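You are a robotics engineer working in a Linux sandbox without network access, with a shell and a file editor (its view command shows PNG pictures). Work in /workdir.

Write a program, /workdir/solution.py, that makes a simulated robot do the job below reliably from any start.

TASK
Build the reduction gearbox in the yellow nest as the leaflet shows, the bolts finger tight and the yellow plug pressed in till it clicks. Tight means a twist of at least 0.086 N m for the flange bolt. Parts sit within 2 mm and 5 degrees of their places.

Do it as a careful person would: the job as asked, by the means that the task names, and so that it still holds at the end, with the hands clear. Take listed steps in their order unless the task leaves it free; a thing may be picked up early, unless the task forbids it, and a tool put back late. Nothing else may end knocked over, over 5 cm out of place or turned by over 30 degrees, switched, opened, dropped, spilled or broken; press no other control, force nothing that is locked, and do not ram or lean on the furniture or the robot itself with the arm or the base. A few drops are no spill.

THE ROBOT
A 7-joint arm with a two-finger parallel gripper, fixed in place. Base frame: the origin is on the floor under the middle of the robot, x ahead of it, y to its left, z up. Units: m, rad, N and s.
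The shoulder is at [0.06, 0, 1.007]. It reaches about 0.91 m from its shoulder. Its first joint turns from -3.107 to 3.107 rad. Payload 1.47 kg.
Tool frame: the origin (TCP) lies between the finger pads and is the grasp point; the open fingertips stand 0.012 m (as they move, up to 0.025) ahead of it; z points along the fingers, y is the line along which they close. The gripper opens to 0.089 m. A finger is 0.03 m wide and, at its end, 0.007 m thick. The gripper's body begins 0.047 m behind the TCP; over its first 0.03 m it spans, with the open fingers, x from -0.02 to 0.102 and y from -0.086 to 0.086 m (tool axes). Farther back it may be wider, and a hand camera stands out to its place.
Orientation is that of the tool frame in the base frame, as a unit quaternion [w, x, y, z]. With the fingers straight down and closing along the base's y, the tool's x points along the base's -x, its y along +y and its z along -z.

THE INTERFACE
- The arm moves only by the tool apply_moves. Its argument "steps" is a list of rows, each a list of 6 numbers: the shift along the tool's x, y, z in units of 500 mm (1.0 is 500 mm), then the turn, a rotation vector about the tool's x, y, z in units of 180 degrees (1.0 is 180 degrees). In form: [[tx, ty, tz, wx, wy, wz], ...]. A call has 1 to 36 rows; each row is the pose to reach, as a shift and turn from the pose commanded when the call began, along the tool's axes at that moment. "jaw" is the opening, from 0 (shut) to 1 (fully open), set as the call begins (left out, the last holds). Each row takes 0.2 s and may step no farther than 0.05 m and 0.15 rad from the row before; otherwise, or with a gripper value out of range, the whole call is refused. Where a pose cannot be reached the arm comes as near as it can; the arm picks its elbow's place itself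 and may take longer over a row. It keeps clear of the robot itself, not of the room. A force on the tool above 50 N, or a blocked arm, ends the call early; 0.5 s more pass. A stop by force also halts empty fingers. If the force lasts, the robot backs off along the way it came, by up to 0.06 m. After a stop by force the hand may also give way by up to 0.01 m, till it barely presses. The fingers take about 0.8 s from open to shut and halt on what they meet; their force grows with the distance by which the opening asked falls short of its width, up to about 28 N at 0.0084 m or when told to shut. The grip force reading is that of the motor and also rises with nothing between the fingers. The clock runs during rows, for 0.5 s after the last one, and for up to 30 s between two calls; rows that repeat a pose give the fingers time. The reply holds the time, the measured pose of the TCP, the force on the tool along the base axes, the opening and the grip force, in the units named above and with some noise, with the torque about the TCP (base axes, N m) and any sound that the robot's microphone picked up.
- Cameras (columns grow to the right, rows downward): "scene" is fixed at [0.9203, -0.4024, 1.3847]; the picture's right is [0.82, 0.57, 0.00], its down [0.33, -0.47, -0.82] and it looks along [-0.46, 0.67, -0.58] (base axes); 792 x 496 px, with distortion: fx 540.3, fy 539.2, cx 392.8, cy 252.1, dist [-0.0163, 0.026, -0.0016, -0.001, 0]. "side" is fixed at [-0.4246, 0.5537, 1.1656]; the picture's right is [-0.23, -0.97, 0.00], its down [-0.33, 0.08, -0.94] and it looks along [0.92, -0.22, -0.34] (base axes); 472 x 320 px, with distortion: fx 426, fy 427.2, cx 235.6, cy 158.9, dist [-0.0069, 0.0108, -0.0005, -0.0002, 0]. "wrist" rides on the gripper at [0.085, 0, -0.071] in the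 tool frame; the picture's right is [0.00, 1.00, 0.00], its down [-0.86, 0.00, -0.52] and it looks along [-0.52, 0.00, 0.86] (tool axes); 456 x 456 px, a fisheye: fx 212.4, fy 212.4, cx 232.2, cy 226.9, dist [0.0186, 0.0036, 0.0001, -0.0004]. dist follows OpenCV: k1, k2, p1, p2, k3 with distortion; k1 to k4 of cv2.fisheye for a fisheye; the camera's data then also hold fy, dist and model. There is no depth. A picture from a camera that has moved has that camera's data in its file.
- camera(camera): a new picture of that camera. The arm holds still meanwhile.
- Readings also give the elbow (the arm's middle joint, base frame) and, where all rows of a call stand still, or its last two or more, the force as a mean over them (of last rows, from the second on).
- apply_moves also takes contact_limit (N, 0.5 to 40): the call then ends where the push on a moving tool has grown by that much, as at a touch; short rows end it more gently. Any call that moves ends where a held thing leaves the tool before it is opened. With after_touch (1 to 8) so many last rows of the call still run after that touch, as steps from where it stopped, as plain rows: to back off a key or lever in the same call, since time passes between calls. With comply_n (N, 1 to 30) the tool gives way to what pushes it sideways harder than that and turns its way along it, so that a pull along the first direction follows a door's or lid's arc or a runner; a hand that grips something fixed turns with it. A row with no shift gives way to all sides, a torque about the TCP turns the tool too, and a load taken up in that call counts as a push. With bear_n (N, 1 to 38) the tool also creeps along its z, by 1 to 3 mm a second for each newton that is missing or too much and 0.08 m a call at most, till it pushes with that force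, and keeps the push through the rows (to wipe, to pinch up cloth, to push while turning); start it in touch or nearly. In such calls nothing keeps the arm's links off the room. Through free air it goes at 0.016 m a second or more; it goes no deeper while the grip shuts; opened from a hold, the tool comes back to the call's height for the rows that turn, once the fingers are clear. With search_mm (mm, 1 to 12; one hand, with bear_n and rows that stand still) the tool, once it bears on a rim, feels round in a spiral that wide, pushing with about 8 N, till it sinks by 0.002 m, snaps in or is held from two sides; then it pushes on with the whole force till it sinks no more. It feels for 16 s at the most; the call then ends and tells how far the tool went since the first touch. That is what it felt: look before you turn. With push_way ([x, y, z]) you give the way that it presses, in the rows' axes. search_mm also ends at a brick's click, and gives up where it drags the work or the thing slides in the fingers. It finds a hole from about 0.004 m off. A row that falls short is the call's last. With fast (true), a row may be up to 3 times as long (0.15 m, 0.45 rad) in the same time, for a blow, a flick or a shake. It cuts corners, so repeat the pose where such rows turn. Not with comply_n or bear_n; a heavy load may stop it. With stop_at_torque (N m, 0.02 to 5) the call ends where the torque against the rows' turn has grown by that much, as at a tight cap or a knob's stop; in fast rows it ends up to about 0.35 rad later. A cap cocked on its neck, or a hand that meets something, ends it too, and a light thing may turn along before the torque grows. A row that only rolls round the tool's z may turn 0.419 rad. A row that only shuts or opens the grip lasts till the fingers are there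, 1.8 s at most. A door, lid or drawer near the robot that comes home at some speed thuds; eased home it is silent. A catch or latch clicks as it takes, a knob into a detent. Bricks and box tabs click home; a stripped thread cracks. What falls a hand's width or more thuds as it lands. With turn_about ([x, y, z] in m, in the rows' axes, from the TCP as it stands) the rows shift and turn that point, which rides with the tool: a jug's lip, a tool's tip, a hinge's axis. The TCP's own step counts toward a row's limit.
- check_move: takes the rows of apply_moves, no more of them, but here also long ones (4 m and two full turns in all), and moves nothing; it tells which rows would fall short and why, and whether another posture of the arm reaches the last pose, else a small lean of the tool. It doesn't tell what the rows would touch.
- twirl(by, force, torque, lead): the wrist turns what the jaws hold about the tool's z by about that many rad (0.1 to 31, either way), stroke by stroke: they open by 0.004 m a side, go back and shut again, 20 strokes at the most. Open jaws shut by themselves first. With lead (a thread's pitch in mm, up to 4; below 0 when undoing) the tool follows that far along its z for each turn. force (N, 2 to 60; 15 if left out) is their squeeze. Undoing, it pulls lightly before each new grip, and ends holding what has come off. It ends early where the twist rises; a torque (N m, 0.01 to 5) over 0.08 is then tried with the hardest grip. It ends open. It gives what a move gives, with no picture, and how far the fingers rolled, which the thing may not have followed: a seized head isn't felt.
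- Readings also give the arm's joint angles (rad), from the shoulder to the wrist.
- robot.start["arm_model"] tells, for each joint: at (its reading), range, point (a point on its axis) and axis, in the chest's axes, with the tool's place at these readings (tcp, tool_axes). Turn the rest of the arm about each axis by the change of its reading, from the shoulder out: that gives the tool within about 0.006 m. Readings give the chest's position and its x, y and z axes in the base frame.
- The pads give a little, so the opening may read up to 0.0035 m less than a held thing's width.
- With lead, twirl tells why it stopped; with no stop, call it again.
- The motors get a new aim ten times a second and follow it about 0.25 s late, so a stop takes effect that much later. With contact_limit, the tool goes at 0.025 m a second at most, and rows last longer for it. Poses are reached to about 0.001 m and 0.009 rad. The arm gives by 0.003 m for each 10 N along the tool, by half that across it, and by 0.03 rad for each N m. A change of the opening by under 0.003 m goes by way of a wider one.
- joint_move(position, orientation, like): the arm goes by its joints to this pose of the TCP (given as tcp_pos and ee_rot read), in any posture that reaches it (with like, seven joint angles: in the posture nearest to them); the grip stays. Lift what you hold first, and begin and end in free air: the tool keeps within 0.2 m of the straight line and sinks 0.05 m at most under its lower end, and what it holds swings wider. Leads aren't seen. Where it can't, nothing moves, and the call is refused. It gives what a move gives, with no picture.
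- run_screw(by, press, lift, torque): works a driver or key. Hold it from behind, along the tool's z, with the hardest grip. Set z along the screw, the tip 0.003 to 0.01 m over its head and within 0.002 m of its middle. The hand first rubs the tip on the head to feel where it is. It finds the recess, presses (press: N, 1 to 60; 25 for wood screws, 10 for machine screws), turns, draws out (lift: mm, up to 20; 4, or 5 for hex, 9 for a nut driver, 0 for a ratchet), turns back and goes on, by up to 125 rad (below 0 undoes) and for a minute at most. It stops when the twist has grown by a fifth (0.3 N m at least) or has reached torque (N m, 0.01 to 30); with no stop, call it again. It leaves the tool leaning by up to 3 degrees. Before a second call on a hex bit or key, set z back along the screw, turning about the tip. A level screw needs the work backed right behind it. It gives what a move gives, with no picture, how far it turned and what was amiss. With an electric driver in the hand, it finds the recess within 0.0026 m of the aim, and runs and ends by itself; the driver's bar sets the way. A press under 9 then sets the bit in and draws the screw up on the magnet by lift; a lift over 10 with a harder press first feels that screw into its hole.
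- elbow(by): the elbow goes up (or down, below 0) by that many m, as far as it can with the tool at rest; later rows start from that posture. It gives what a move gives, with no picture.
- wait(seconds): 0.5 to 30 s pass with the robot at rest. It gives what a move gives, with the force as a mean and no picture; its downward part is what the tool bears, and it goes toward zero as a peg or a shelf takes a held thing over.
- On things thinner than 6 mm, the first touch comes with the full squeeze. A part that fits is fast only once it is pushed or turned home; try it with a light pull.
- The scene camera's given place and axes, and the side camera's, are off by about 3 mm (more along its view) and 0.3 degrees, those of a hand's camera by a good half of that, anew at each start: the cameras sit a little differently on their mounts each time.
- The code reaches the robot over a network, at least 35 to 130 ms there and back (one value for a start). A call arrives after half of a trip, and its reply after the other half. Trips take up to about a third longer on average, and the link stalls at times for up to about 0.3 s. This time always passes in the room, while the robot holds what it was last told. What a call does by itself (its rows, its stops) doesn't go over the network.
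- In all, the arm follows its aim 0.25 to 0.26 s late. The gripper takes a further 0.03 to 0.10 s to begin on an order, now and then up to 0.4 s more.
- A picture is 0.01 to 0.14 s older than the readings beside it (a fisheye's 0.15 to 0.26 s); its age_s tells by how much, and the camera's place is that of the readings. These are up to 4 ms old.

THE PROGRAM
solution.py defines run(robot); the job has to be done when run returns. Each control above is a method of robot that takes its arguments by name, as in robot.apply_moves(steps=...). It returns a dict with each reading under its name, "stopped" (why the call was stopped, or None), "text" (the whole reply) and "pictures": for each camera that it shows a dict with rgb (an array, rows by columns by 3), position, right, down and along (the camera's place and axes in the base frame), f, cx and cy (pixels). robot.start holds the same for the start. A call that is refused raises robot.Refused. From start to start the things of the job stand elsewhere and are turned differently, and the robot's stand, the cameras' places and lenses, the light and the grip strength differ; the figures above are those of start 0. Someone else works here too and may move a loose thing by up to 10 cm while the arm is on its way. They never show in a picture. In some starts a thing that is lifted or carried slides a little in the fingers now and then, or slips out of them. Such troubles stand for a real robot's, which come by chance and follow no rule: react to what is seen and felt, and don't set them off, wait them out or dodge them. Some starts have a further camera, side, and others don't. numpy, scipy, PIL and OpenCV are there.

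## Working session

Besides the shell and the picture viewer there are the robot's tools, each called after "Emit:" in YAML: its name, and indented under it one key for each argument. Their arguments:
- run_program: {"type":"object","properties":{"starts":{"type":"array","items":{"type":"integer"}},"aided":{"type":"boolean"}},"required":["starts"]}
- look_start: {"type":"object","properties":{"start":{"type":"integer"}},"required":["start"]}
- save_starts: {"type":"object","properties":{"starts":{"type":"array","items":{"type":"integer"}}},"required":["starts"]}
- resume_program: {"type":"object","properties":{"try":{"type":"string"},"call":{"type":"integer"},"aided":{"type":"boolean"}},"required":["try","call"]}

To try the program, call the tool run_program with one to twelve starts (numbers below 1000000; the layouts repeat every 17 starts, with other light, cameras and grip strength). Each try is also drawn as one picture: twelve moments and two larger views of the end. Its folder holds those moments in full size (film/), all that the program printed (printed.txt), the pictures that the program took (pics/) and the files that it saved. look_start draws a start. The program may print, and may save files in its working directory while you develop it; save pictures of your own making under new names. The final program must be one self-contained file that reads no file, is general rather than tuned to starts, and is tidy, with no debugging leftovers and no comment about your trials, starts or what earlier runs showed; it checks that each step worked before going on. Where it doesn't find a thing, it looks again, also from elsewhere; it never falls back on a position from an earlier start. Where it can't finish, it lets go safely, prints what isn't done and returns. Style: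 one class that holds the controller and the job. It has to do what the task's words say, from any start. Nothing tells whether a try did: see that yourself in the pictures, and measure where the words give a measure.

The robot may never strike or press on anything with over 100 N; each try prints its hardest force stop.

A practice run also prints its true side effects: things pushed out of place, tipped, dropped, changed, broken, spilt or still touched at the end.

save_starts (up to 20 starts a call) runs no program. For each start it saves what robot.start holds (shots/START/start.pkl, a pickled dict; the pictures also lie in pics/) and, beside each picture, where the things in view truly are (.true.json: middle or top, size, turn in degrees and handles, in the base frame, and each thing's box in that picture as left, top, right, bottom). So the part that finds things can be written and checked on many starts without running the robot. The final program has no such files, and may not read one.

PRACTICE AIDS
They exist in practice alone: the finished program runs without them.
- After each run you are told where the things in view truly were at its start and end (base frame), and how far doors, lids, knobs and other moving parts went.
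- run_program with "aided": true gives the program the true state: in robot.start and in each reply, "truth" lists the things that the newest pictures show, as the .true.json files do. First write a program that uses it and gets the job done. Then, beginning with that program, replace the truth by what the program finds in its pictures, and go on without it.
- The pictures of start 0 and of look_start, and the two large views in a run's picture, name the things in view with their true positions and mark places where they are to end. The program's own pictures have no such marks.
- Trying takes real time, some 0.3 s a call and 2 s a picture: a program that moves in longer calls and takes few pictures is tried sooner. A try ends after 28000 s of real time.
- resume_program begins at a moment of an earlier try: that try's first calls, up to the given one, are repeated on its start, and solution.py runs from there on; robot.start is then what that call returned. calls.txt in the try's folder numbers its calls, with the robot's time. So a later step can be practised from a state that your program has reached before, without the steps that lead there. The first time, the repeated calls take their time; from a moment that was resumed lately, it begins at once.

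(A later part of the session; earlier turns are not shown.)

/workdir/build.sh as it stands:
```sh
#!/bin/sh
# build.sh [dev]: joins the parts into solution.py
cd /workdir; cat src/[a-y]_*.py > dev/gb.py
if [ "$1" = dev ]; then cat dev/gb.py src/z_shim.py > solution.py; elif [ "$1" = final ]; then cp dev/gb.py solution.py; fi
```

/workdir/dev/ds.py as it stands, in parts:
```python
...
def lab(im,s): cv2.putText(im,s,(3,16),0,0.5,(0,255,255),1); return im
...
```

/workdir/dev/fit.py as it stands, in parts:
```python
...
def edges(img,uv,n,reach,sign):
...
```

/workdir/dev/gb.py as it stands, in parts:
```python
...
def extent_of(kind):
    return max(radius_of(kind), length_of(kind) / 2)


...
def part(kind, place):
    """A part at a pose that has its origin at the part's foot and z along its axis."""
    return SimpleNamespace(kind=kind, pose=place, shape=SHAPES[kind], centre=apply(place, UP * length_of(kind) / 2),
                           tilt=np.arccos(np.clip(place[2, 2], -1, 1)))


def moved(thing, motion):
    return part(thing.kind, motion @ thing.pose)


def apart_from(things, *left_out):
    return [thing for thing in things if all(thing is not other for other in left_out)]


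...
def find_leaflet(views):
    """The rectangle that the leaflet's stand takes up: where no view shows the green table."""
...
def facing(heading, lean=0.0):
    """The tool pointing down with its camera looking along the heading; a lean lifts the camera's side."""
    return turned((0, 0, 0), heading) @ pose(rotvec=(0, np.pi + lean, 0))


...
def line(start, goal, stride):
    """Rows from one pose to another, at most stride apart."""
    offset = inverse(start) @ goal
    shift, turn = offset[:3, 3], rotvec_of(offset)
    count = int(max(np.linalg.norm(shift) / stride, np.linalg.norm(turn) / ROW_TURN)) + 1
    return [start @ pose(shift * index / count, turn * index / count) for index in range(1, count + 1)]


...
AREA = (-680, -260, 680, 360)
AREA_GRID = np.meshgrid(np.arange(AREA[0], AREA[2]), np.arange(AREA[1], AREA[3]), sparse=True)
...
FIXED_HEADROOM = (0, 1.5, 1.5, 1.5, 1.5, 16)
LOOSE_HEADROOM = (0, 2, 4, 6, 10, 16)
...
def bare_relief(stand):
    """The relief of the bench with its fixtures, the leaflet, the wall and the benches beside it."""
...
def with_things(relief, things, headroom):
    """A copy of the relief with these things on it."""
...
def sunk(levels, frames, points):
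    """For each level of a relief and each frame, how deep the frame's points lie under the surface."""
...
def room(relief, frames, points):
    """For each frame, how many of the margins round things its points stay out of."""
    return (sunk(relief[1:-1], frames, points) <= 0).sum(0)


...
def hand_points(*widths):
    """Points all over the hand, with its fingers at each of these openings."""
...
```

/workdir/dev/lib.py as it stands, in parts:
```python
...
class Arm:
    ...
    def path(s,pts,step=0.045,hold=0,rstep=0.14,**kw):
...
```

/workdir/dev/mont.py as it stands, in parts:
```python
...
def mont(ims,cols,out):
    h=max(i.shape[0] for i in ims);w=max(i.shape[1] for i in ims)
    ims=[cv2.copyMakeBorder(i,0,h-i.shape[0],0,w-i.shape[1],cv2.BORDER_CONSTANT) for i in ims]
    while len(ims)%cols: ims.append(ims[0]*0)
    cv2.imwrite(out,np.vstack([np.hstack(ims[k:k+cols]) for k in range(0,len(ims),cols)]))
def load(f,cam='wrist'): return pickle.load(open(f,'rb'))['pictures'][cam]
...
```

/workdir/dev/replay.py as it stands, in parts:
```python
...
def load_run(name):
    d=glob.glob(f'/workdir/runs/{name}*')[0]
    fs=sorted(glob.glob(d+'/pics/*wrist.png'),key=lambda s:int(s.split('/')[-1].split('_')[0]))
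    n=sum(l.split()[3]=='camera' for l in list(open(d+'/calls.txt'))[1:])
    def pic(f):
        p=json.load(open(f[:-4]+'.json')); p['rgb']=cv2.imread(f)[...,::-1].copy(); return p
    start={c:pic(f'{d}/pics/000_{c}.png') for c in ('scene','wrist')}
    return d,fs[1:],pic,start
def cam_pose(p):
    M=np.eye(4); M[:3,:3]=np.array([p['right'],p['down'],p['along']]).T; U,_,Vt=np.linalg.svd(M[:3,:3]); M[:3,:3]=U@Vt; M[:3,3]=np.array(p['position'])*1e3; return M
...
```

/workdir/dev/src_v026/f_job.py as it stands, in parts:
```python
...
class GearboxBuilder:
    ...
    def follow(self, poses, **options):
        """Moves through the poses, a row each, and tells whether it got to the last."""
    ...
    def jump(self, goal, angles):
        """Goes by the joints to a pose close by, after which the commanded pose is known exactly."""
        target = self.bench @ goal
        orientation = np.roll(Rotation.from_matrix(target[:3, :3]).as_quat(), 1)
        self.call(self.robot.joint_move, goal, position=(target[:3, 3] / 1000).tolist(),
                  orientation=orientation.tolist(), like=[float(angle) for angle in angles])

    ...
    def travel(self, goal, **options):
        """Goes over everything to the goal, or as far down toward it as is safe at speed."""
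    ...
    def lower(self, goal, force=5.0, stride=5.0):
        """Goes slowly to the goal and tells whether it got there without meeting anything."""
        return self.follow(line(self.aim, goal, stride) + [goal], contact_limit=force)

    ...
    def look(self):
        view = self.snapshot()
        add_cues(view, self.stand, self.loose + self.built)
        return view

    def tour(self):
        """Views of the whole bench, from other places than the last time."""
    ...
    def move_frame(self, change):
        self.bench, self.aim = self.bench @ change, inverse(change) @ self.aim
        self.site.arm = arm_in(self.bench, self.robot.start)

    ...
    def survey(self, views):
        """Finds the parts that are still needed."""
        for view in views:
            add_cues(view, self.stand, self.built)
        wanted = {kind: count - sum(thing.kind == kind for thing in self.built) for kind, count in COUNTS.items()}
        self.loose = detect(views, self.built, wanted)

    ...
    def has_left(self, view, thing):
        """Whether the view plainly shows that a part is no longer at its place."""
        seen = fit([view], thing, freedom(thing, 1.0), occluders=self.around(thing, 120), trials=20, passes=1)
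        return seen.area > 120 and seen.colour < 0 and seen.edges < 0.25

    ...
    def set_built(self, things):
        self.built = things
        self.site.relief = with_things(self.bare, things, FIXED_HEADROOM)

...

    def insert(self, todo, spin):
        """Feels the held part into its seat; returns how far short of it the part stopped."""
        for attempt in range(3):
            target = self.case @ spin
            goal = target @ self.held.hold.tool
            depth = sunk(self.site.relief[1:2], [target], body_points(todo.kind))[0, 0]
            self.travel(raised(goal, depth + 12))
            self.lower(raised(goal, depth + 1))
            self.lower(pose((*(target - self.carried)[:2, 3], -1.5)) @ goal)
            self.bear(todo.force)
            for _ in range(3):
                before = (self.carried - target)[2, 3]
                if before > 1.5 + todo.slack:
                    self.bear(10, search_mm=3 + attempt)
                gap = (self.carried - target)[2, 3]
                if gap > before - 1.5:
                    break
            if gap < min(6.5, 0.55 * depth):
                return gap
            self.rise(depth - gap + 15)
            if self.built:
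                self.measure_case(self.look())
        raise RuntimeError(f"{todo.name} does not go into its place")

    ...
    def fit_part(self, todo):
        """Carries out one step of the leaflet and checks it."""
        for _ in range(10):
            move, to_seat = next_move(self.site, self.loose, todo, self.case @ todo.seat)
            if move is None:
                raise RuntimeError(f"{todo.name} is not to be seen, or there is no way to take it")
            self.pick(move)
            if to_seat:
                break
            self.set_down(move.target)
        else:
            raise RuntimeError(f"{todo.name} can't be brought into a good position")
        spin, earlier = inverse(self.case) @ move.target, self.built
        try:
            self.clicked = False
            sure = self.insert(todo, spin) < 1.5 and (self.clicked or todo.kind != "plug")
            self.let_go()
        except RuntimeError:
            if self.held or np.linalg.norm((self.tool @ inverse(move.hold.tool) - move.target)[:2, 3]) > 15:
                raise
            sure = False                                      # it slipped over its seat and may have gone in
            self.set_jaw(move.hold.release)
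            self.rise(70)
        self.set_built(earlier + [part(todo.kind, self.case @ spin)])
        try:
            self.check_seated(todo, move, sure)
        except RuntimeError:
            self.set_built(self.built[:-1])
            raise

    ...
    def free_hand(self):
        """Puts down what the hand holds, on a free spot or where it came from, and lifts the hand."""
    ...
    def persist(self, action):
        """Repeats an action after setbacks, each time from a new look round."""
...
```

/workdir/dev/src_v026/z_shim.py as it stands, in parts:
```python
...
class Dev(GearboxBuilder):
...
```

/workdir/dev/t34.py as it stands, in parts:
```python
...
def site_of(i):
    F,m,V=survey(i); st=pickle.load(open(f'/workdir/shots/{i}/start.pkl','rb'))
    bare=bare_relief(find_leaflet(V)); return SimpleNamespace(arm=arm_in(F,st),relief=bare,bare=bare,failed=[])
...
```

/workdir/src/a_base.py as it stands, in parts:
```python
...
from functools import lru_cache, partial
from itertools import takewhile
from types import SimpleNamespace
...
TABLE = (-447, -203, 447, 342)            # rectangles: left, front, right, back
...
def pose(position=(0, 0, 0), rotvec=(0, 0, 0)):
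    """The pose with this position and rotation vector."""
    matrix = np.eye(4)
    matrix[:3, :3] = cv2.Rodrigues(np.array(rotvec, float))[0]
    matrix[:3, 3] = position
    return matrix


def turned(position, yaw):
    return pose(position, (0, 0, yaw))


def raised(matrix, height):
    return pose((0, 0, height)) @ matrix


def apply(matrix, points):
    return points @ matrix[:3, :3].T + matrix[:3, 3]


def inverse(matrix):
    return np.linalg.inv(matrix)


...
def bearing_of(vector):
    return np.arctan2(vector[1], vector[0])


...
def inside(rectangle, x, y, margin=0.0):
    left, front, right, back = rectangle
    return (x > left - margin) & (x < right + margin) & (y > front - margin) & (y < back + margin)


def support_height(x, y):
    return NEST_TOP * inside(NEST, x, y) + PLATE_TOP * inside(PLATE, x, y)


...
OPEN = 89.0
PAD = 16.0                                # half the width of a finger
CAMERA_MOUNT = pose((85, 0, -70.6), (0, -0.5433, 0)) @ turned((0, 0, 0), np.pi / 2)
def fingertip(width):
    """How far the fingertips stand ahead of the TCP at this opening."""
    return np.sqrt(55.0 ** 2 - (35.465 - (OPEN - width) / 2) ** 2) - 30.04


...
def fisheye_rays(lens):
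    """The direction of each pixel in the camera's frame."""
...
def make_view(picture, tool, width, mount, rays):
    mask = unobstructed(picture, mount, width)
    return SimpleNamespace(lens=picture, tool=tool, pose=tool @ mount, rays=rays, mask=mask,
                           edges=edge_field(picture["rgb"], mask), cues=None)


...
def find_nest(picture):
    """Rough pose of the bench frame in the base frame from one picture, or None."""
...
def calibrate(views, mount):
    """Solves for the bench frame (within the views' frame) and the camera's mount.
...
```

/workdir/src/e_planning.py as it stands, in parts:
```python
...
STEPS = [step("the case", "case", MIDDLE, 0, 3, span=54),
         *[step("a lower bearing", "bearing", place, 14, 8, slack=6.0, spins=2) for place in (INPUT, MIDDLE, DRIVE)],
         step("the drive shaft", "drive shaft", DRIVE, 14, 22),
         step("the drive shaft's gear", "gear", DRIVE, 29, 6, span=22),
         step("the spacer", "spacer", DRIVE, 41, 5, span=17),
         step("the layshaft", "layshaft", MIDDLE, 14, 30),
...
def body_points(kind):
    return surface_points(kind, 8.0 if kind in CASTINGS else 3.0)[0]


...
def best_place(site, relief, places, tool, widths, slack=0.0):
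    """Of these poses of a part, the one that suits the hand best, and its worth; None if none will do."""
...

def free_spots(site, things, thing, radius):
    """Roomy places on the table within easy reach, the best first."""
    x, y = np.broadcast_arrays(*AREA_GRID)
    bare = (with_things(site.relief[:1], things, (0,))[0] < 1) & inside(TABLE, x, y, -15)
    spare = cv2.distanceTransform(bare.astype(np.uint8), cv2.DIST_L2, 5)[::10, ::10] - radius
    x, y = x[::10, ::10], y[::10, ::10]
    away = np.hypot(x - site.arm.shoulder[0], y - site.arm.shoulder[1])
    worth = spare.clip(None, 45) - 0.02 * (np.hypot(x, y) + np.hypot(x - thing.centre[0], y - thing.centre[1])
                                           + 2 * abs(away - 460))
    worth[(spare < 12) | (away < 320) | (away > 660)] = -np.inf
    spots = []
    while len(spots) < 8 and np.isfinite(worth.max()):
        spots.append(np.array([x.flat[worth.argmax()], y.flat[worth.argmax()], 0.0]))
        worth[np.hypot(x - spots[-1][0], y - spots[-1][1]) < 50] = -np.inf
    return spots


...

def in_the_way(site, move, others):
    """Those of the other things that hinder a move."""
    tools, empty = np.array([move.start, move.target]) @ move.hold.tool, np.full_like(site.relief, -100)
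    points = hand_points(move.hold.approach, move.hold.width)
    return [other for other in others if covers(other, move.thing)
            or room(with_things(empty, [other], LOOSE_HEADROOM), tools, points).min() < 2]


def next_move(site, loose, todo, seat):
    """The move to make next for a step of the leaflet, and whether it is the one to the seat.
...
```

```bash
cd /workdir && grep -h -o "the [a-z ]* slipped out" runs/*/printed.txt | sort | uniq -c | sort -rn; cat dev/slips.py; for r in 019 020 021 023 024; do python3 dev/slips.py $r 2>/dev/null | cut -c1-200; done | head -70
```

```text
     13 the bearing slipped out
      4 the gear slipped out
      4 the drive shaft slipped out
      4 the bolt slipped out
      2 the layshaft slipped out
      2 the dowel slipped out
      2 the case slipped out
      1 the cover slipped out
import re,sys,glob
for pat in sys.argv[1:]:
  for f in sorted(glob.glob(f'/workdir/runs/{pat}*/log.txt')):
    L=open(f).read().split('\n'); last=-9
    for i,l in enumerate(L):
        m=re.search(r'!! the (.*) slipped',l)
        if m and i>last+2:
            last=i; k=m.group(1)
            j=max(n for n in range(i) if '> pick' in L[n]); p=re.search(r'pick \[[a-z ]*(\[.*?\]).*-> (\[.*?\])',L[j])
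            at=re.search(r'\} (\[.*?\])',L[i-1]).group(1)
            def found(rng):
                out=[];seen=False
                for n in rng:
                    if 'found ' in L[n]:
                        seen=True
                        if 'found '+k+'[' in L[n]: out.append(L[n].split(k)[1])
                    elif seen: break
                return out
            b,a=found(range(i,0,-1)),found(range(i,len(L)))
            xy=lambda s:[float(v) for v in re.search(r'\[(.*?)\]',s).group(1).split()][:2]
            new=[s for s in a if all(abs(xy(s)[0]-xy(t)[0])+abs(xy(s)[1]-xy(t)[1])>4 for t in b)]
            print(re.sub(' +',' ',f"{f.split('/')[3]} {k} from {p.group(1)} to {p.group(2)} noticed {at} => {new}"))
019_start5 bearing from [ 395.6 -114.5 0. ] to [-36.8 0.6 58.7] noticed [140.6 -47. 86.1] => ['[248.6 -74.1 0. ] tilt0 c1.22 e0.45 a1540']
019_start5 drive shaft from [316.9 19.1 10. ] to [38.5 0.1 96.8] noticed [188.9 11.8 109.2] => ['[323.4 18.1 33.1] tilt94 c0.77 e0.39 a3351']
019_start6 bearing from [ 381.4 -147.7 0. ] to [37.9 -0.2 98.7] noticed [163.1 -54.8 69.6] => ['[ 305.7 -112.1 0. ] tilt0 c1.26 e0.52 a1548']
020_start10 bearing from [391.9 -89.4 0. ] to [ 0.2 -0.8 58.7] noticed [ 75.3 -18. 87.8] => ['[105.2 -11.7 26. ] tilt90 c0.49 e0.37 a1278']
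020_start10 bearing from [125.1 82.9 0. ] to [ 0.2 -0.8 58.7] noticed [ 1.2 -0.1 87.1] => ['[ 260.2 -129.7 0. ] tilt0 c1.18 e0.49 a1586', '[-163.2 -53.8 14. ] tilt90 c0.74 e0.25 a1264']
020_start10 layshaft from [-309.2 14.4 11.5] to [-236.7 -108.3 30.5] noticed [-249.6 -77.5 52.9] => ['[-266.4 -21.7 11.5] tilt90 c0.90 e0.11 a2728']
020_start10 gear from [-330.4 -67.3 0. ] to [ 0.4 -0.8 82.7] noticed [-87.9 -16.6 88.2] => ['[-254.5 -54.3 0. ] tilt0 c1.00 e0.58 a5761']
020_start12 bearing from [ 358.2 -162.4 0. ] to [-37.6 -0.5 58.7] noticed [ 358.7 -162.2 44. ] => ['[ 368.9 -170.2 0. ] tilt0 c1.07 e0.40 a1300']
020_start4 spacer from [ 84.7 -180.3 0. ] to [37.2 0.4 82.9] noticed [ 39. -8.6 159.8] => ['[ 70.6 -130.3 0. ] tilt0 c0.83 e0.67 a1004']
021_start22 bearing from [ -25.3 -126.1 0. ] to [ 0.2 0.1 58.7] noticed [ 1.4 0.5 86. ] => []
021_start22 drive shaft from [317.1 19. 10. ] to [38. -0.4 96.8] noticed [200.4 10.8 108.1] => ['[317.7 7.6 33.1] tilt94 c0.89 e0.38 a4143']
021_start22 bearing from [190.3 82.7 0. ] to [38.3 0.3 98.7] noticed [ 76.4 23.6 150.5] => ['[155. 58.8 0. ] tilt0 c1.25 e0.46 a1160']
023_start41 dowel from [ -9.9 -140.2 0. ] to [16.8 43.8 64.8] noticed [ 2.1 -60. 126.5] => ['[ -9.7 -141.8 6. ] tilt90 c0.84 e0.58 a817']
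023_start72 bearing from [415.3 23.8 0. ] to [37.1 0.2 58.7] noticed [279.9 15.9 143.4] => ['[222. 92.4 0. ] tilt0 c1.21 e0.47 a1988']
023_start72 gear from [-341. -71.6 0. ] to [37.7 -0. 69.7] noticed [-57.8 -16.1 102.8] => ['[-210.7 -48.1 0. ] tilt0 c1.00 e0.55 a4176']
023_start72 bearing from [ 99.3 -87.6 0. ] to [ 4.6 0. 98.7] noticed [ 58.3 -50.2 113.2] => ['[ 90.9 -85. 5. ] tilt20 c1.09 e0.30 a1611']
023_start82 case from [-256.2 -108.4 -0. ] to [18. 7.7 36. ] noticed [-4.4 -7.5 67.6] => ['[-184.1 -81.7 5.5] tilt5 c0.97 e0.60 a22398']
023_start82 case from [-184.1 -81.7 5.5] to [18. 7.7 36. ] noticed [20.4 11.5 70. ] => ['[-116.6 -57.1 10.3] tilt9 c0.84 e0.56 a24438']
023_start82 drive shaft from [317.1 19.2 10. ] to [38.4 -0.5 96.8] noticed [209.2 10.6 108.5] => ['[331.5 20.7 33.1] tilt94 c0.76 e0.34 a3788']
024_start78 bolt from [ 73.5 -88. 0. ] to [ 67.6 -29.8 126.1] noticed [ 71.3 -80.3 176.4] => ['[ -3.4 -159.5 3.8] tilt86 c1.00 e0.40 a1661']
024_start80 bearing from [422.4 -71.2 0. ] to [38.1 -0.7 58.7] noticed [375.6 -61.5 70.6] => ['[395.5 -66.3 0. ] tilt0 c1.13 e0.47 a1197']
024_start80 bearing from [395.5 -66.3 0. ] to [38.1 -0.7 58.7] noticed [394.3 -66.9 70.8] => ['[396.9 -88.8 0. ] tilt0 c1.24 e0.45 a1457']
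024_start80 bearing from [396.9 -88.8 0. ] to [38.1 -0.7 58.7] noticed [228.4 -47.5 72.1] => ['[ 277. -112. 0.] tilt0 c1.11 e0.46 a1420']
024_start80 dowel from [ -3.3 111.1 0. ] to [-30.2 -35.1 64.8] noticed [-19. 28.3 160.2] => ['[-10.8 69.8 12. ] tilt0 c1.04 e0.58 a258']
024_start86 gear from [-382. 142.7 0. ] to [-0.9 -0.4 87.7] noticed [-101. 44. 101.7] => ['[-261. 105.4 0. ] tilt0 c1.00 e0.50 a4750']
024_start86 dowel from [ 325.5 -155. 0. ] to [17.6 42.7 64.8] noticed [ 18.6 40. 153.3] => ['[140.1 -23.2 6. ] tilt90 c0.88 e0.42 a648']
```

```bash
cd /workdir && cp dev/src_v026/e_planning.py src/e_planning.py && python3 - <<'EOF'
p='src/e_planning.py'; s=open(p).read()
old=s[s.index('def free_spots'):s.index('    away = np.hypot(x - site.arm.shoulder[0]')]
new='''def elbow_room(site, things):
    """For each cell of the relief, how far it is from anything on the table and from the table's edge."""
    bare = (with_things(site.relief[:1], things, (0,))[0] < 1) & inside(TABLE, *AREA_GRID, -15)
    return cv2.distanceTransform(bare.astype(np.uint8), cv2.DIST_L2, 5)


def free_spots(site, things, thing, radius):
    """Roomy places on the table within easy reach, the best first."""
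    x, y, spare = (grid[::10, ::10] for grid in np.broadcast_arrays(*AREA_GRID, elbow_room(site, things) - radius))
'''
s=s.replace(old,new)
s=s.replace('''def in_the_way(site, move, others):''','''def slides(site, thing, others):
    """The ways to slide a lying thing, along or across itself, the one that ends most in the open first.

    Each is a frame on the ground at the thing's rear, with x along the way, and the way's length.
    """
    spare, ground = elbow_room(site, others), with_things(site.relief[:1], others, (0,))
    body, lengths, found = apply(thing.pose, body_points(thing.kind)), np.arange(0, 151, 10), []
    for quarter, skew in product(range(4), (0, -0.1, 0.1, -0.2, 0.2, -0.35, 0.35)):
        frame = turned((*thing.centre[:2], body[:, 2].min()), bearing_of(thing.pose[:2, 2]) + quarter * np.pi / 2)
        frame = frame @ turned((apply(inverse(frame), body)[:, 0].min(), 0, 0), skew)
        shifts = [pose(length * frame[:3, 0]) for length in lengths]
        depth = sunk(ground, shifts, body)[0]
        openness = -sunk(spare.clip(0, 50)[None] * -1, shifts, body * (1, 1, 0))[0]
        worth = np.where(np.maximum.accumulate(depth) < depth[0] + 3, openness - 0.05 * lengths, -np.inf)
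        if worth[3:].max() > -np.inf:
            found.append((worth[3:].max() - 10 * abs(skew), frame, lengths[3 + worth[3:].argmax()]))
    return [way[1:] for way in sorted(found, key=lambda way: -way[0])]


def plan_shove(site, thing, others):
    """The poses between which the shut fingers slide a lying thing out into the open, or None."""
    relief, crowded = (with_things(site.relief, things, LOOSE_HEADROOM) for things in (others, others + [thing]))
    for frame, length in slides(site, thing, others):
        tools = np.array([frame @ pose((-(PAD if quarter % 2 == 0 else 7.5) - 7, aside, 2 + PAD * abs(np.sin(lean))))
                          @ facing(quarter * np.pi / 2, lean) @ pose((0, 0, -fingertip(0)))
                          for aside, lean, quarter in product((0, -6, 6, -12, 12), (0, -0.2, 0.2, -0.4, 0.4), range(4))
                          if abs(aside) < (14 if quarter % 2 else 7)])
        for shift in range(0, length + 8, 7):
            if len(tools):
                tools = tools[room(relief, pose(shift * frame[:3, 0]) @ tools, hand_points(0)) > 0]
        found = len(tools) and best_place(site, crowded, tools, np.eye(4), (0,))
        if found:
            return found[0], pose((length + 7) * frame[:3, 0]) @ found[0]
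    return None


def in_the_way(site, move, others):''')
open(p,'w').write(s)
p='src/a_base.py'; s=open(p).read()
s=s.replace('from itertools import takewhile','from itertools import product, takewhile'); open(p,'w').write(s)
EOF
grep -n "^def inside" -A5 src/a_base.py; grep -n "^def bearing_of" -A4 src/a_base.py; ./build.sh
cat > dev/t51.py <<'EOF'
from t34 import *
bad=[b for f in sys.argv[1:] for b in pickle.load(open(f,'rb'))]; sites={}
case=pose((0,0,12))
for i,k,L in bad:
    if i not in sites: sites={i:site_of(i)}
    site=sites[i]; loose=[part(*a) for a in L]; t=t1=loose[-1]; todo=STEPS[k]; t0=time.time()
    site.relief=with_things(site.bare,[part(s.kind,case@s.seat) for s in STEPS[:k]],FIXED_HEADROOM); out=[]; final=False
    for n in range(8):
        mv,final=next_move(site,loose,todo,case@todo.seat) if n else (None,False)
        if final: break
        if mv is None:
            t=[o for o in loose if o.kind==todo.kind][-1]; s=plan_shove(site,t,apart_from(loose,t))
            if s is None: break
            d=s[1][:3,3]-s[0][:3,3]; d*=1-7/np.linalg.norm(d); u=moved(t,pose(d)); u=moved(u,pose((0,0,support_height(*u.centre[:2])-support_height(*t.centre[:2]))))
            loose=apart_from(loose,t)+[u]; out.append('S%s l%.0f'%(u.centre[:2].round(),np.degrees(np.arccos(-s[0][2,2].clip(-1,1)))))
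        else:
            out.append(mv.thing.kind[:3]); loose=apart_from(loose,mv.thing)+[part(mv.thing.kind,mv.target)]
    print('L',i,k,t1.kind,t1.centre.round(),t1.pose[:3,2].round(1),'ok' if final else 'FAIL',*out,'%.0fs'%(time.time()-t0),flush=True)
EOF
timeout 550 python3 dev/t51.py data/bad*.pkl
```

```text
87:def inside(rectangle, x, y, margin=0.0):
88-    left, front, right, back = rectangle
89-    return (x > left - margin) & (x < right + margin) & (y > front - margin) & (y < back + margin)
90-
91-
92-def support_height(x, y):
77:def bearing_of(vector):
78-    return np.arctan2(vector[1], vector[0])
79-
80-
81-def ring(count):
L 9 18 bolt [137.   8.   7.] [-0.2  1.   0.1] FAIL 1s
L 15 19 plug [53. 96. 12.] [1.  0.2 0. ] ok S[143.  96.] l23 plu 1s
L 15 14 dowel [-17.  96.   6.] [-0.5  0.9  0. ] ok S[ 10. 111.] l11 plu dow dow 14s
L 15 9 input shaft [399.  -7.  12.] [-0. -1.  0.] FAIL 1s
L 15 19 plug [38. 83. 12.] [-0.9  0.4  0. ] FAIL 1s
L 15 19 plug [10. 85. 12.] [-1.   0.3  0. ] ok S[150.  92.] l23 plu 1s
L 15 19 plug [89. 87. 12.] [-0.8 -0.6  0. ] FAIL 1s
L 15 14 dowel [31. 86.  6.] [1.  0.1 0. ] FAIL 1s
L 7 13 dowel [-21. -85.   6.] [1.  0.1 0. ] FAIL 1s
L 10 9 input shaft [279. -74.  12.] [0.9 0.4 0. ] FAIL 1s
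L 2 18 bolt [127. 120.   7.] [ 1.  -0.   0.1] ok S[276. 101.] l23 bol bol 11s
L 2 13 dowel [-30. -97.   6.] [-0.1  1.   0. ] ok S[-160. -108.] l23 dow dow 5s
```

```bash
cd /workdir && python3 - <<'EOF'
p='src/e_planning.py'; s=open(p).read()
s=s.replace("frame = turned((*thing.centre[:2], body[:, 2].min()), bearing_of","frame = turned((*thing.centre[:2], support_height(*thing.centre[:2])), bearing_of")
open(p,'w').write(s)
EOF
./build.sh; timeout 550 python3 dev/t51.py data/bad*.pkl
cat > dev/t52.py <<'EOF'
from t34 import *
bad=[b for f in sorted(glob.glob('data/bad*.pkl')) for b in pickle.load(open(f,'rb'))]; case=pose((0,0,12)); ims=[]
for n in map(int,sys.argv[1:]):
    i,k,L=bad[n]; site=site_of(i); loose=[part(*a) for a in L]; t=loose[-1]
    site.relief=with_things(site.bare,[part(s.kind,case@s.seat) for s in STEPS[:k]],FIXED_HEADROOM)
    R=with_things(site.relief[:1],loose,(0,))[0]; im=cv2.applyColorMap((np.sqrt(R.clip(0,150)/150)*255).astype(np.uint8),cv2.COLORMAP_TURBO)
    c=(t.centre[:2]-AREA[:2]).astype(int); cv2.circle(im,tuple(map(int,c)),3,(255,255,255),-1)
    S=slides(site,t,loose[:-1])
    for f,l in S: a=(f[:2,3]-AREA[:2]); b=a+l*f[:2,0]; cv2.line(im,tuple(map(int,a)),tuple(map(int,b)),(255,255,255),1)
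    im=cv2.getRectSubPix(im,(400,400),(float(c[0]),float(c[1])))[::-1].copy(); ims.append(lab(im,f'{n} {t.kind} {len(S)}'))
mont(ims,3,'v/m.png')
EOF
```

```text
L 9 18 bolt [137.   8.   7.] [-0.2  1.   0.1] FAIL 1s
L 15 19 plug [53. 96. 12.] [1.  0.2 0. ] ok S[143.  96.] l23 plu 1s
L 15 14 dowel [-17.  96.   6.] [-0.5  0.9  0. ] ok S[ 10. 111.] l11 plu dow dow 13s
L 15 9 input shaft [399.  -7.  12.] [-0. -1.  0.] ok S[401.  53.] l23 inp 2s
L 15 19 plug [38. 83. 12.] [-0.9  0.4  0. ] FAIL 1s
L 15 19 plug [10. 85. 12.] [-1.   0.3  0. ] ok S[150.  92.] l23 plu 1s
L 15 19 plug [89. 87. 12.] [-0.8 -0.6  0. ] FAIL 1s
L 15 14 dowel [31. 86.  6.] [1.  0.1 0. ] FAIL 1s
L 7 13 dowel [-21. -85.   6.] [1.  0.1 0. ] FAIL 1s
L 10 9 input shaft [279. -74.  12.] [0.9 0.4 0. ] FAIL 1s
L 2 18 bolt [127. 120.   7.] [ 1.  -0.   0.1] ok S[276. 101.] l23 bol bol 11s
L 2 13 dowel [-30. -97.   6.] [-0.1  1.   0. ] ok S[-160. -108.] l23 dow dow 5s
```

```bash
cd /workdir && python3 dev/t52.py 0 4 6 7 8 9
```

```text
(no output)
```

View /workdir/v/m.png

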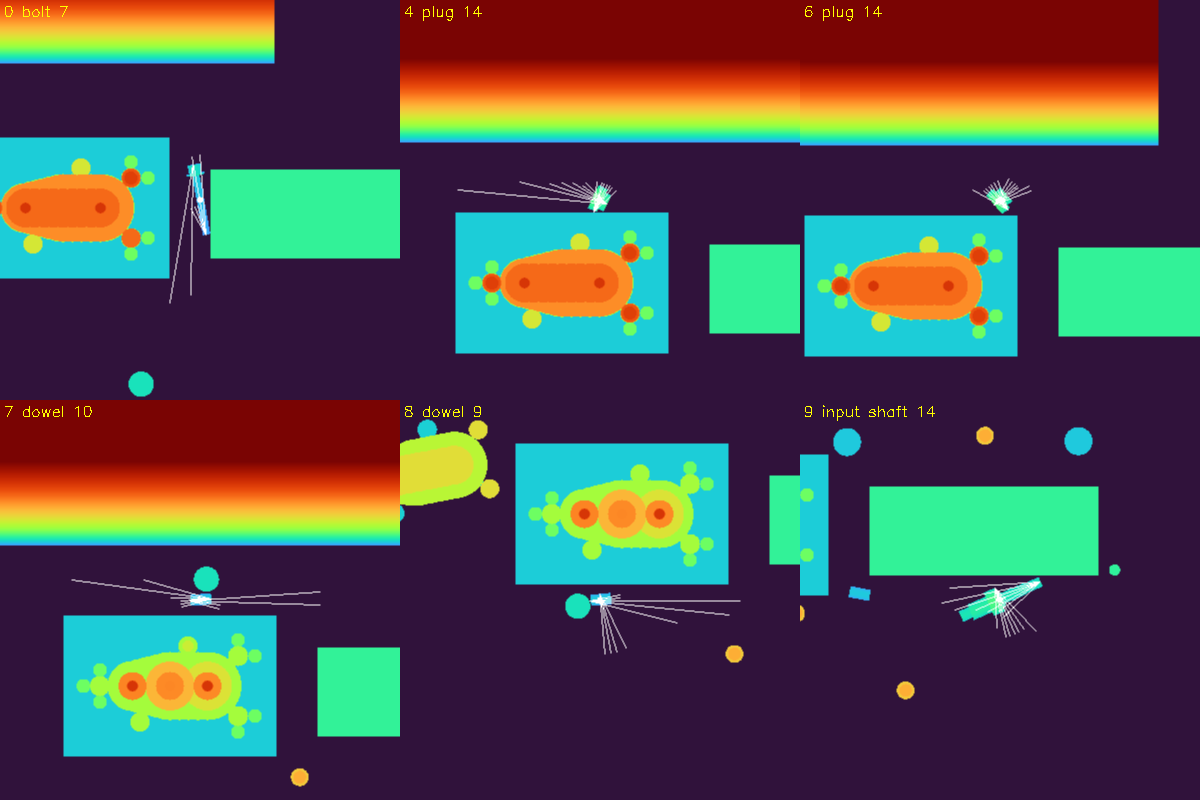

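```bash
cd /workdir && python3 - <<'EOF'
p='src/e_planning.py'; s=open(p).read()
old=s[s.index('def slides('):s.index('def in_the_way')]
new='''def slides(site, thing, others, obstacles):
    """The ways to slide a thing over the bench, those that end most in the open first.

    Each is a frame on the ground at the thing's rear, with x along the way, and the way's length.
    """
    cramp, ground = -elbow_room(site, others).clip(0, 50), with_things(site.relief[:1], obstacles, (0,))
    body, lengths, found = apply(thing.pose, body_points(thing.kind)), np.arange(0, 161, 10), []
    for heading in np.radians(range(0, 360, 15)):
        frame = turned((*thing.centre[:2], support_height(*thing.centre[:2])), heading)
        along, across, _ = apply(inverse(frame), body).T
        rear = (along.min(), across[along < along.min() + 2].mean(), 0)
        shifts = [pose(length * frame[:3, 0]) for length in lengths]
        depth, tightness = sunk(ground, shifts, body)[0], sunk(cramp[None], shifts, body * (1, 1, 0))[0]
        found += [(tight + 0.05 * length + 0.5 * abs(rear[1]), frame @ pose(rear), length)
                  for length, tight, deepest in zip(lengths, tightness, np.maximum.accumulate(depth))
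                  if length % 40 == 0 and tight < tightness[0] - 3 and deepest < depth[0] + 3]
    return [way[1:] for way in sorted(found, key=lambda way: way[0])]


def plan_shove(site, thing, others):
    """The poses between which the shut fingers slide a thing out into the open, or None.

    Small parts in its way are pushed along.
    """
    large = [other for other in others if extent_of(other.kind) > 25]
    relief, crowded = (with_things(site.relief, things, LOOSE_HEADROOM) for things in (large, others + [thing]))
    pushers = np.array([pose((-depth - 7, aside, 2 + PAD * abs(np.sin(lean)))) @ facing(heading, lean)
                        @ pose((0, 0, -fingertip(0)))
                        for heading, depth, reach in ((0, PAD, 6), (np.pi, PAD, 6), (np.pi / 2, 7.5, 12),
                                                      (-np.pi / 2, 7.5, 12))
                        for aside in sorted(range(-reach, reach + 1, 3), key=abs)
                        for lean in (0, -0.2, 0.2, -0.4, 0.4)])
    for frame, length in slides(site, thing, others, large):
        tools = frame @ pushers
        for shift in np.linspace(0, length + 7, length // 6):
            tools = tools[room(relief, pose(shift * frame[:3, 0]) @ tools, hand_points(0)) > 0]
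        found = best_place(site, crowded, tools, np.eye(4), (0,))
        if found:
            return found[0], pose((length + 7) * frame[:3, 0]) @ found[0]
    return None


'''
s=s.replace(old,new); open(p,'w').write(s)
EOF
sed -i 's/S=slides(site,t,loose\[:-1\])/S=slides(site,t,loose[:-1],[o for o in loose[:-1] if extent_of(o.kind)>25])/' dev/t52.py
./build.sh; timeout 550 python3 dev/t51.py data/bad*.pkl
```

```text
L 9 18 bolt [137.   8.   7.] [-0.2  1.   0.1] FAIL 1s
L 15 19 plug [53. 96. 12.] [1.  0.2 0. ] ok S[173.  96.] l23 plu 1s
L 15 14 dowel [-17.  96.   6.] [-0.5  0.9  0. ] ok S[-177.   96.] l11 dow dow 4s
L 15 9 input shaft [399.  -7.  12.] [-0. -1.  0.] ok S[399. 113.] l0 inp 2s
L 15 19 plug [38. 83. 12.] [-0.9  0.4  0. ] FAIL 1s
L 15 19 plug [10. 85. 12.] [-1.   0.3  0. ] ok S[-150.   85.] l11 plu 1s
L 15 19 plug [89. 87. 12.] [-0.8 -0.6  0. ] ok S[169.  87.] l23 plu plu 15s
L 15 14 dowel [31. 86.  6.] [1.  0.1 0. ] ok S[191.  86.] l23 dow 1s
L 7 13 dowel [-21. -85.   6.] [1.  0.1 0. ] ok S[-181.  -85.] l23 dow 1s
L 10 9 input shaft [279. -74.  12.] [0.9 0.4 0. ] ok S[ 348. -114.] l23 inp 1s
L 2 18 bolt [127. 120.   7.] [ 1.  -0.   0.1] ok S[287. 120.] l0 bol bol 11s
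L 2 13 dowel [-30. -97.   6.] [-0.1  1.   0. ] ok S[-190.  -97.] l23 dow dow 5s
```

```bash
cd /workdir && python3 - <<'EOF'
p='src/e_planning.py'; s=open(p).read()
old=s[s.index('def plan_shove('):s.index('def in_the_way')]
new='''def pushers(lean):
    """Poses of the shut hand just behind the origin, to push along x with a finger's back or with both edges."""
    return np.array([pose((-depth - 7, aside, 2 + PAD * np.sin(lean))) @ facing(heading + swap, sign * lean)
                     @ pose((0, 0, -fingertip(0)))
                     for heading, depth, reach in ((np.pi / 2, 7.5, 12), (0, PAD, 4)) for swap in (0, np.pi)
                     for aside in sorted(range(-reach, reach + 1, 2), key=abs) for sign in (1, -1)])


def plan_shove(site, thing, others):
    """The poses between which the shut fingers slide a thing out into the open, or None.

    Small parts in its way are pushed along.
    """
    large = [other for other in others if extent_of(other.kind) > 25]
    relief, crowded = (with_things(site.relief, things, LOOSE_HEADROOM) for things in (large, others + [thing]))
    for (frame, length), lean in product(slides(site, thing, others, large), (0, 0.1, 0.2, 0.35)):
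        tools = frame @ pushers(lean)
        for shift in np.linspace(0, length + 7, length // 6):
            tools = tools[room(relief, pose(shift * frame[:3, 0]) @ tools, hand_points(0)) > 0]
        found = best_place(site, crowded, tools, np.eye(4), (0,))
        if found:
            return found[0], pose((length + 7) * frame[:3, 0]) @ found[0]
    return None


'''
s=s.replace(old,new); open(p,'w').write(s)
EOF
sed -i "s/out.append('S%s l%.0f'%(u.centre\[:2\].round(),/out.append('S%s a%.0f l%.0f'%(u.centre[:2].round(),(lambda e:e[0]*d[1]-e[1]*d[0])(apply(s[0],(0,0,fingertip(0)))-t.centre)\/np.linalg.norm(d),/" dev/t51.py
./build.sh; timeout 550 python3 dev/t51.py data/bad*.pkl
```

```text
L 9 18 bolt [137.   8.   7.] [-0.2  1.   0.1] FAIL 2s
L 15 19 plug [53. 96. 12.] [1.  0.2 0. ] ok S[173.  96.] a1 l0 plu 1s
L 15 14 dowel [-17.  96.   6.] [-0.5  0.9  0. ] ok S[-177.   96.] a-3 l11 dow dow 5s
L 15 9 input shaft [399.  -7.  12.] [-0. -1.  0.] ok S[399. 113.] a-5 l0 inp 2s
L 15 19 plug [38. 83. 12.] [-0.9  0.4  0. ] FAIL 3s
L 15 19 plug [10. 85. 12.] [-1.   0.3  0. ] ok S[-150.   85.] a8 l6 plu 1s
L 15 19 plug [89. 87. 12.] [-0.8 -0.6  0. ] ok S[169.  87.] a-8 l0 plu plu 16s
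L 15 14 dowel [31. 86.  6.] [1.  0.1 0. ] ok S[191.  86.] a-3 l0 dow 1s
L 7 13 dowel [-21. -85.   6.] [1.  0.1 0. ] ok S[-181.  -85.] a-3 l0 dow 1s
L 10 9 input shaft [279. -74.  12.] [0.9 0.4 0. ] ok S[ 348. -114.] a35 l0 inp 2s
L 2 18 bolt [127. 120.   7.] [ 1.  -0.   0.1] ok S[287. 120.] a3 l0 bol bol 11s
L 2 13 dowel [-30. -97.   6.] [-0.1  1.   0. ] ok S[-190.  -97.] a-5 l0 dow dow 5s
```

```bash
cd /workdir && cat > dev/t53.py <<'EOF'
from t34 import *
bad=[b for f in sorted(glob.glob('data/bad*.pkl')) for b in pickle.load(open(f,'rb'))]; case=pose((0,0,12))
for n in map(int,sys.argv[1:]):
    i,k,L=bad[n]; site=site_of(i); loose=[part(*a) for a in L]; t=loose[-1]; others=loose[:-1]
    site.relief=with_things(site.bare,[part(s.kind,case@s.seat) for s in STEPS[:k]],FIXED_HEADROOM)
    large=[o for o in others if extent_of(o.kind)>25]; relief=with_things(site.relief,large,LOOSE_HEADROOM); P=hand_points(0)
    for f,l in slides(site,t,others,large)[:7]:
        best=None
        for lean in (0,.1,.2,.35):
            T=f@pushers(lean); D=np.array([sunk(relief[1:2],pose(s*f[:3,0])@T,P)[0] for s in np.linspace(0,l+7,l//6)])
            j=D.max(0).argmin(); s=np.linspace(0,l+7,l//6)[D[:,j].argmax()]
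            if best is None or D[:,j].max()<best[0]:
                X=pose(s*f[:3,0])@T[j]; d=np.array([sunk(relief[1:2],[X],p[None])[0,0] for p in P]); best=(D[:,j].max(),lean,j,P[d.argmax()].round(),apply(X,P[d.argmax()]).round())
        print(n,'h%.0f'%np.degrees(bearing_of(f[:2,0])),l,f[:2,3].round(),'depth %.1f'%best[0],*best[1:])
EOF
python3 dev/t53.py 0 4
```

```text
0 h-90 120 [132.  44.] depth -0.5 0.1 37 [16.  0. 24.] [142.  59.   2.]
0 h90 80 [144. -27.] depth 14.8 0.2 20 [16.  0. 24.] [149. -42.   8.]
0 h105 80 [144. -27.] depth 16.8 0.2 16 [-24. -52. -61.] [78. 32. 84.]
0 h105 40 [144. -27.] depth 17.6 0.2 4 [ 2.  0. 24.] [148. -41.   6.]
0 h-90 80 [132.  44.] depth -0.5 0.1 37 [16.  0. 24.] [142.  59.   2.]
0 h-105 40 [135.  45.] depth 2.1 0.35 18 [11. -4. 24.] [108.  24.  11.]
4 h0 120 [26. 77.] depth -0.5 0.35 24 [-16.   0.  24.] [ 11. 104.   2.]
4 h0 160 [26. 77.] depth -0.5 0.35 24 [-16.   0.  24.] [ 11. 104.   2.]
4 h150 40 [46. 79.] depth 5.2 0.35 32 [ 2. -4. 24.] [63. 71.  8.]
4 h30 40 [26. 75.] depth 6.8 0.35 8 [-2.  4. 24.] [ 7. 71.  7.]
4 h165 80 [48. 82.] depth 5.1 0.2 48 [-59.  18. -81.] [-16. 193.  97.]
4 h15 80 [25. 76.] depth 6.1 0.2 20 [11.  0. 24.] [12. 71.  7.]
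4 h45 40 [26. 74.] depth 9.7 0.2 20 [-7.  8. 24.] [-1. 71.  4.]
```

```bash
cd /workdir && python3 - <<'EOF'
p='src/e_planning.py'; s=open(p).read()
old=s[s.index('def pushers('):s.index('def plan_shove')]
new='''def pushers(lean):
    """Poses of the shut hand just behind the origin, to push along x with a finger's back or with both edges."""
    return np.array([pose((-PAD - 6, aside, 2 + PAD * np.sin(lean))) @ facing(heading, sign * lean)
                     @ pose((0, 0, -fingertip(0)))
                     for heading, reach in ((np.pi / 2, 12), (-np.pi / 2, 12), (0, 4), (np.pi, 4))
                     for aside in sorted(range(-reach, reach + 1, 2), key=abs) for sign in (1, -1)])


'''
s=s.replace(old,new); open(p,'w').write(s)
EOF
./build.sh; timeout 550 python3 dev/t51.py data/bad*.pkl
```

```text
L 9 18 bolt [137.   8.   7.] [-0.2  1.   0.1] ok S[ 137. -112.] a11 l6 bol 2s
L 15 19 plug [53. 96. 12.] [1.  0.2 0. ] ok S[173.  96.] a1 l0 plu 1s
L 15 14 dowel [-17.  96.   6.] [-0.5  0.9  0. ] ok S[143.  96.] a-2 l0 dow 2s
L 15 9 input shaft [399.  -7.  12.] [-0. -1.  0.] ok S[399. 113.] a-5 l0 inp 2s
L 15 19 plug [38. 83. 12.] [-0.9  0.4  0. ] FAIL 3s
L 15 19 plug [10. 85. 12.] [-1.   0.3  0. ] ok S[-150.   85.] a8 l6 plu 1s
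L 15 19 plug [89. 87. 12.] [-0.8 -0.6  0. ] ok S[169.  87.] a-8 l0 plu plu 12s
L 15 14 dowel [31. 86.  6.] [1.  0.1 0. ] ok S[191.  86.] a-3 l0 dow 1s
L 7 13 dowel [-21. -85.   6.] [1.  0.1 0. ] ok S[-181.  -85.] a-3 l0 dow 1s
L 10 9 input shaft [279. -74.  12.] [0.9 0.4 0. ] ok S[ 348. -114.] a31 l0 inp 1s
L 2 18 bolt [127. 120.   7.] [ 1.  -0.   0.1] ok S[287. 120.] a3 l0 bol bol 7s
L 2 13 dowel [-30. -97.   6.] [-0.1  1.   0. ] ok S[-190.  -97.] a3 l0 dow dow 4s
```

```bash
cd /workdir && cat src/z_shim.py; grep -n camera runs/026_start145/calls.txt | sed -n '62,68p'; head -3 runs/026_start145/calls.txt
```

```text
# ---- dev shim
import pickle, time, traceback, functools, os
SKIP_TWIRL = os.path.exists('/workdir/dev/SKIP_TWIRL')
np.set_printoptions(suppress=True, precision=1, linewidth=200)
_NAMES={'lower reducer case':'case','reducer cover':'cover','sealed ball bearing':'bearing','splined input shaft':'input shaft','short layshaft':'layshaft','plain drive shaft':'drive shaft','reducer gear':'gear','brass spacer tube':'spacer','black dowel':'dowel'}
_LOG = None
_S = SimpleNamespace(depth=0, calls=0, pics=0, truth=[])
def _log(*a):
    global _LOG
    if _LOG is None: _LOG = open('log.txt', 'w')
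    print(' ' * _S.depth + ' '.join(str(x) for x in a), file=_LOG, flush=True)
def _pose(M):
    sw, h = swing_and_heading(M)
    return f"{M[:3,3]} h{np.degrees(h):.0f} lean{np.degrees(np.linalg.norm(sw)):.0f}"
def _thing(t):
    if t is None: return 'None'
    s = f"{t.kind}{t.pose[:3,3]} tilt{np.degrees(t.tilt):.0f}"
    if hasattr(t, 'edges'): s += f" c{t.colour:.2f} e{t.edges:.2f} a{t.area:.0f}"
    return s
def _arg(a):
    if isinstance(a, np.ndarray) and a.shape == (4, 4): return _pose(a) if a[2,2] < 0 else str(a[:3,3])
    if isinstance(a, partial): return a.func.__name__
    if hasattr(a, 'hold'): return f"[{_thing(a.thing)} w{a.hold.width} tool {_pose(a.start@a.hold.tool)} -> {_pose(a.target@a.hold.tool)} worth {a.worth:.1f}]"
    if hasattr(a, 'seat'): return a.name
    if hasattr(a, 'kind'): return _thing(a)
    if hasattr(a, 'lens'): return f'pic{getattr(a,"n","")}'
    if isinstance(a, list): return f'list{len(a)}'
    if isinstance(a, (float, np.floating)): return f'{a:.2f}'
    return str(a)

class Dev(GearboxBuilder):
    def call(self, control, aim=None, **k):
        name = getattr(control, '__name__', '?')
        try:
            return super().call(control, aim, **k)
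        finally:
            r = self.reading; _S.calls += 1
            kk = {a: (len(b) if a == 'steps' else round(b, 2) if isinstance(b, float) else b) for a, b in k.items() if a not in ('push_way', 'position', 'orientation', 'like')}
            err = (self.tool - aim)[:3, 3] if aim is not None else ''
            F = np.array(r['wrist_force']) @ self.bench[:3, :3]
            extra = [l for l in r['text'].split('\n') if not l.startswith(('clock', 'tcp_pos', 'ee_rot', 'wrist_force', 'ft_torque', 'width', 'gripper_force', 'joint angles', 'elbow', 'chest', 'joints allow', 'stops so far'))]
            _log(f". {r['clock']:.0f} {'jump' if 'position' in k else ''}{kk} {_pose(self.tool)} err{err} w{self.width:.1f} F{F} j{np.round(r['joint angles'],1)}", ' | '.join(extra)[:300])
    def snapshot(self):
        self.follow([self.aim] * 2)
        reply = self.robot.camera(camera="wrist"); picture = reply["pictures"]["wrist"]
        _S.pics += 1; _S.calls += 1; _S.truth = reply.get('truth', [])
        view = make_view(picture, self.tool, self.width, self.mount, self.rays); view.n = _S.pics
        lens = {a: b for a, b in picture.items() if a != 'rgb'}
        os.makedirs('views', exist_ok=True)
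        cv2.imwrite(f'views/{_S.pics}.png', np.ascontiguousarray(picture['rgb'][..., ::-1]))
        pickle.dump(dict(lens=lens, tool=self.tool, width=self.width, mount=self.mount, bench=self.bench, stand=self.stand, truth=_S.truth, case=self.case,
                         loose=[(t.kind, t.pose) for t in self.loose], built=[(t.kind, t.pose) for t in self.built]), open(f'views/{_S.pics}.pkl', 'wb'))
        _log(f'pic{_S.pics}')
        return view
    def tighten(self, hole):
        if not SKIP_TWIRL: super().tighten(hole)
    def versus(self, thing):
        c = [apply(inverse(self.bench), np.array(t['centre']) * 1e3) - thing.centre for t in _S.truth if _NAMES.get(t['name']) == thing.kind]
        return min(c, key=np.linalg.norm) if c else None
    def sight(self, view, thing):
        seen = super().sight(view, thing)
        _log('sight', _thing(thing), '=>', _thing(seen), 'true-seen', self.versus(seen or thing))
        return seen
    def measure_case(self, view):
        super().measure_case(view)
        _log('case', self.case[:3, 3], f'{np.degrees(rotvec_of(self.case)[2]):.2f}', 'true-seen', self.versus(self.built[0]), 'last', self.built[-1].kind, self.versus(self.built[-1]))
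    def survey(self, views):
        super().survey(views)
        for t in self.loose: _log('found', _thing(t))
        pickle.dump(dict(start={a: b for a, b in self.robot.start.items() if a != 'pictures'}, bench=self.bench, stand=self.stand, mount=self.mount, loose=[(t.kind, t.pose) for t in self.loose], built=[(t.kind, t.pose) for t in self.built]), open(f'survey{_S.pics}.pkl', 'wb'))

_fit = fit
def fit(*a, **k):
    r = _fit(*a, **k)
    if len(a[0]) == 1 and traceback.extract_stack(limit=2)[0].name != 'identify': _log('fit', traceback.extract_stack(limit=2)[0].name, _thing(r))
    return r

def _traced(name):
    f = getattr(Dev, name)
    def g(self, *a, **k):
        _log(f'> {name}', *map(_arg, a)); _S.depth += 1
        try:
            r = f(self, *a, **k)
            if r is not None and name != 'tour': _log('=', _arg(r))
            return r
        except RuntimeError as e:
            _log('!!', e); raise
        finally: _S.depth -= 1
    setattr(Dev, name, g)
for _n in 'tour pick let_go set_down insert feel_top fit_part check_seated tighten free_hand leave find_bench'.split(): _traced(_n)

def run(robot):
    b = Dev(robot)
    try: b.build()
    except SystemExit: print('stopped before twirl')
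    except Exception: traceback.print_exc(file=_LOG); print(traceback.format_exc()[-700:])
    print(f"clock {b.reading['clock']:.0f} calls {_S.calls} pics {_S.pics} cpu {time.process_time():.0f}")
422:422 748.1 s camera
426:426 755.7 s camera
438:438 776.2 s camera
442:442 781.1 s camera
452:452 798.2 s camera
456:456 802.9 s camera
461:461 808.5 s camera
1 0.5 s camera
2 4.4 s apply_moves
3 5.9 s elbow
```

```bash
cd /workdir && python3 - <<'EOF'
p='src/f_job.py'; s=open(p).read()
s=s.replace('''    def insert(self, todo, spin):''','''    def shove(self, kind):
        """Slides a fallen part of this kind, which the fingers can't get round, out into the open."""
        strokes = ((thing, plan_shove(self.site, thing, apart_from(self.loose, thing)))
                   for thing in self.loose if thing.kind == kind and thing.tilt > 0.3)
        for thing, stroke in strokes:
            if stroke:
                self.site.failed.append(stroke[0])
                self.travel(raised(stroke[0], 60), jaw=0.0)
                if not self.has_left(self.look(), thing) and self.lower(stroke[0]):
                    self.lower(stroke[1])
                    self.follow(line(self.aim, stroke[0], 3)[:1])
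                return

    def insert(self, todo, spin):''')
s=s.replace('''                raise RuntimeError(f"{todo.name} is not to be seen, or there is no way to take it")''','''                self.shove(todo.kind)
                raise RuntimeError(f"{todo.name} is not to be seen, or lay where it could not be taken")''')
open(p,'w').write(s)
p='src/z_shim.py'; s=open(p).read()
s=s.replace("'tour pick let_go","'tour shove pick let_go")
s=s.replace('''def run(robot):
    b = Dev(robot)
''','''class _Wrap:
    def __init__(self, robot, start): self._r, self.start = robot, start
    def __getattr__(self, n): return getattr(self._r, n)

def run(robot):
    if os.path.exists('/workdir/dev/hook.py'):
        try: exec(open('/workdir/dev/hook.py').read(), globals()); return hook(robot)
        except Exception: print(traceback.format_exc()[-900:]); return
    b = Dev(robot)
''')
open(p,'w').write(s)
EOF
cat > dev/hook.py <<'EOF'
def hook(robot):
    P=pickle.load(open('/workdir/data/resume.pkl','rb')); now=robot.start
    b=Dev(_Wrap(robot,P['start'])); b.reading=now; b.move_frame(P['bench']); b.aim=b.tool; b.mount=P['mount']; b.stand=P['stand']
    b.bare=bare_relief(b.stand); b.set_built([part(s.kind,b.case@s.seat) for s in STEPS[:P['k']]]); b.tours=1
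    b.jump(b.aim,now['joint angles']); b.free_hand(); b.survey(b.tour())
    b.persist(partial(b.fit_part,STEPS[P['k']])); print('fitted')
EOF
./build.sh dev; python3 - <<'EOF'
import sys; sys.path.insert(0,'/workdir/dev')
from replay import *
d,fs,pic,start=load_run('026_start145'); rays=fisheye_rays(start['wrist']); F=find_nest(start['scene'])
def view(i,F,m):
    p=pic(fs[i]); return make_view(p,inverse(F)@cam_pose(p)@inverse(CAMERA_MOUNT),OPEN,m,rays)
c,m,n=calibrate([view(i,F,CAMERA_MOUNT) for i in range(12)],CAMERA_MOUNT); F=F@c
st=pickle.load(open('/workdir/shots/9/start.pkl','rb')); st['pictures']=start
pickle.dump(dict(start=st,bench=F,mount=m,stand=find_leaflet([view(i,F,m) for i in range(12)]),k=18),open('/workdir/data/resume.pkl','wb')); print(n)
EOF
grep -n camera runs/026_start145/calls.txt | sed -n '76,78p'
```

```text
59
497:497 855.3 s camera
501:501 860.2 s camera
508:508 900.7 s camera
```

Emit:
resume_program:
  try: "026_start145"
  call: 501
  aided: true

```text
start 145: the simulator could not run this start; take another
```

```bash
cd /workdir; free -m | head -2; ls runs | tail -3; ps aux --sort=-rss | head -4 | cut -c1-150
```

```text
               total        used        free      shared  buff/cache   available
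Mem:            3987         415        3413          13         429        3571
026_start145
026_start147
026_start150
USER       PID %CPU %MEM    VSZ   RSS TTY      STAT START   TIME COMMAND
root         1  0.7  0.3  69356 14392 ?        S<Ll Dec21   3:40 /process_api --firecracker-init --addr 0.0.0.0:2024 --max-ws-buffer-size 32768 --bloc
agent    32595  0.0  0.1   7112  4196 ?        R    00:52   0:00 ps aux --sort=-rss
```

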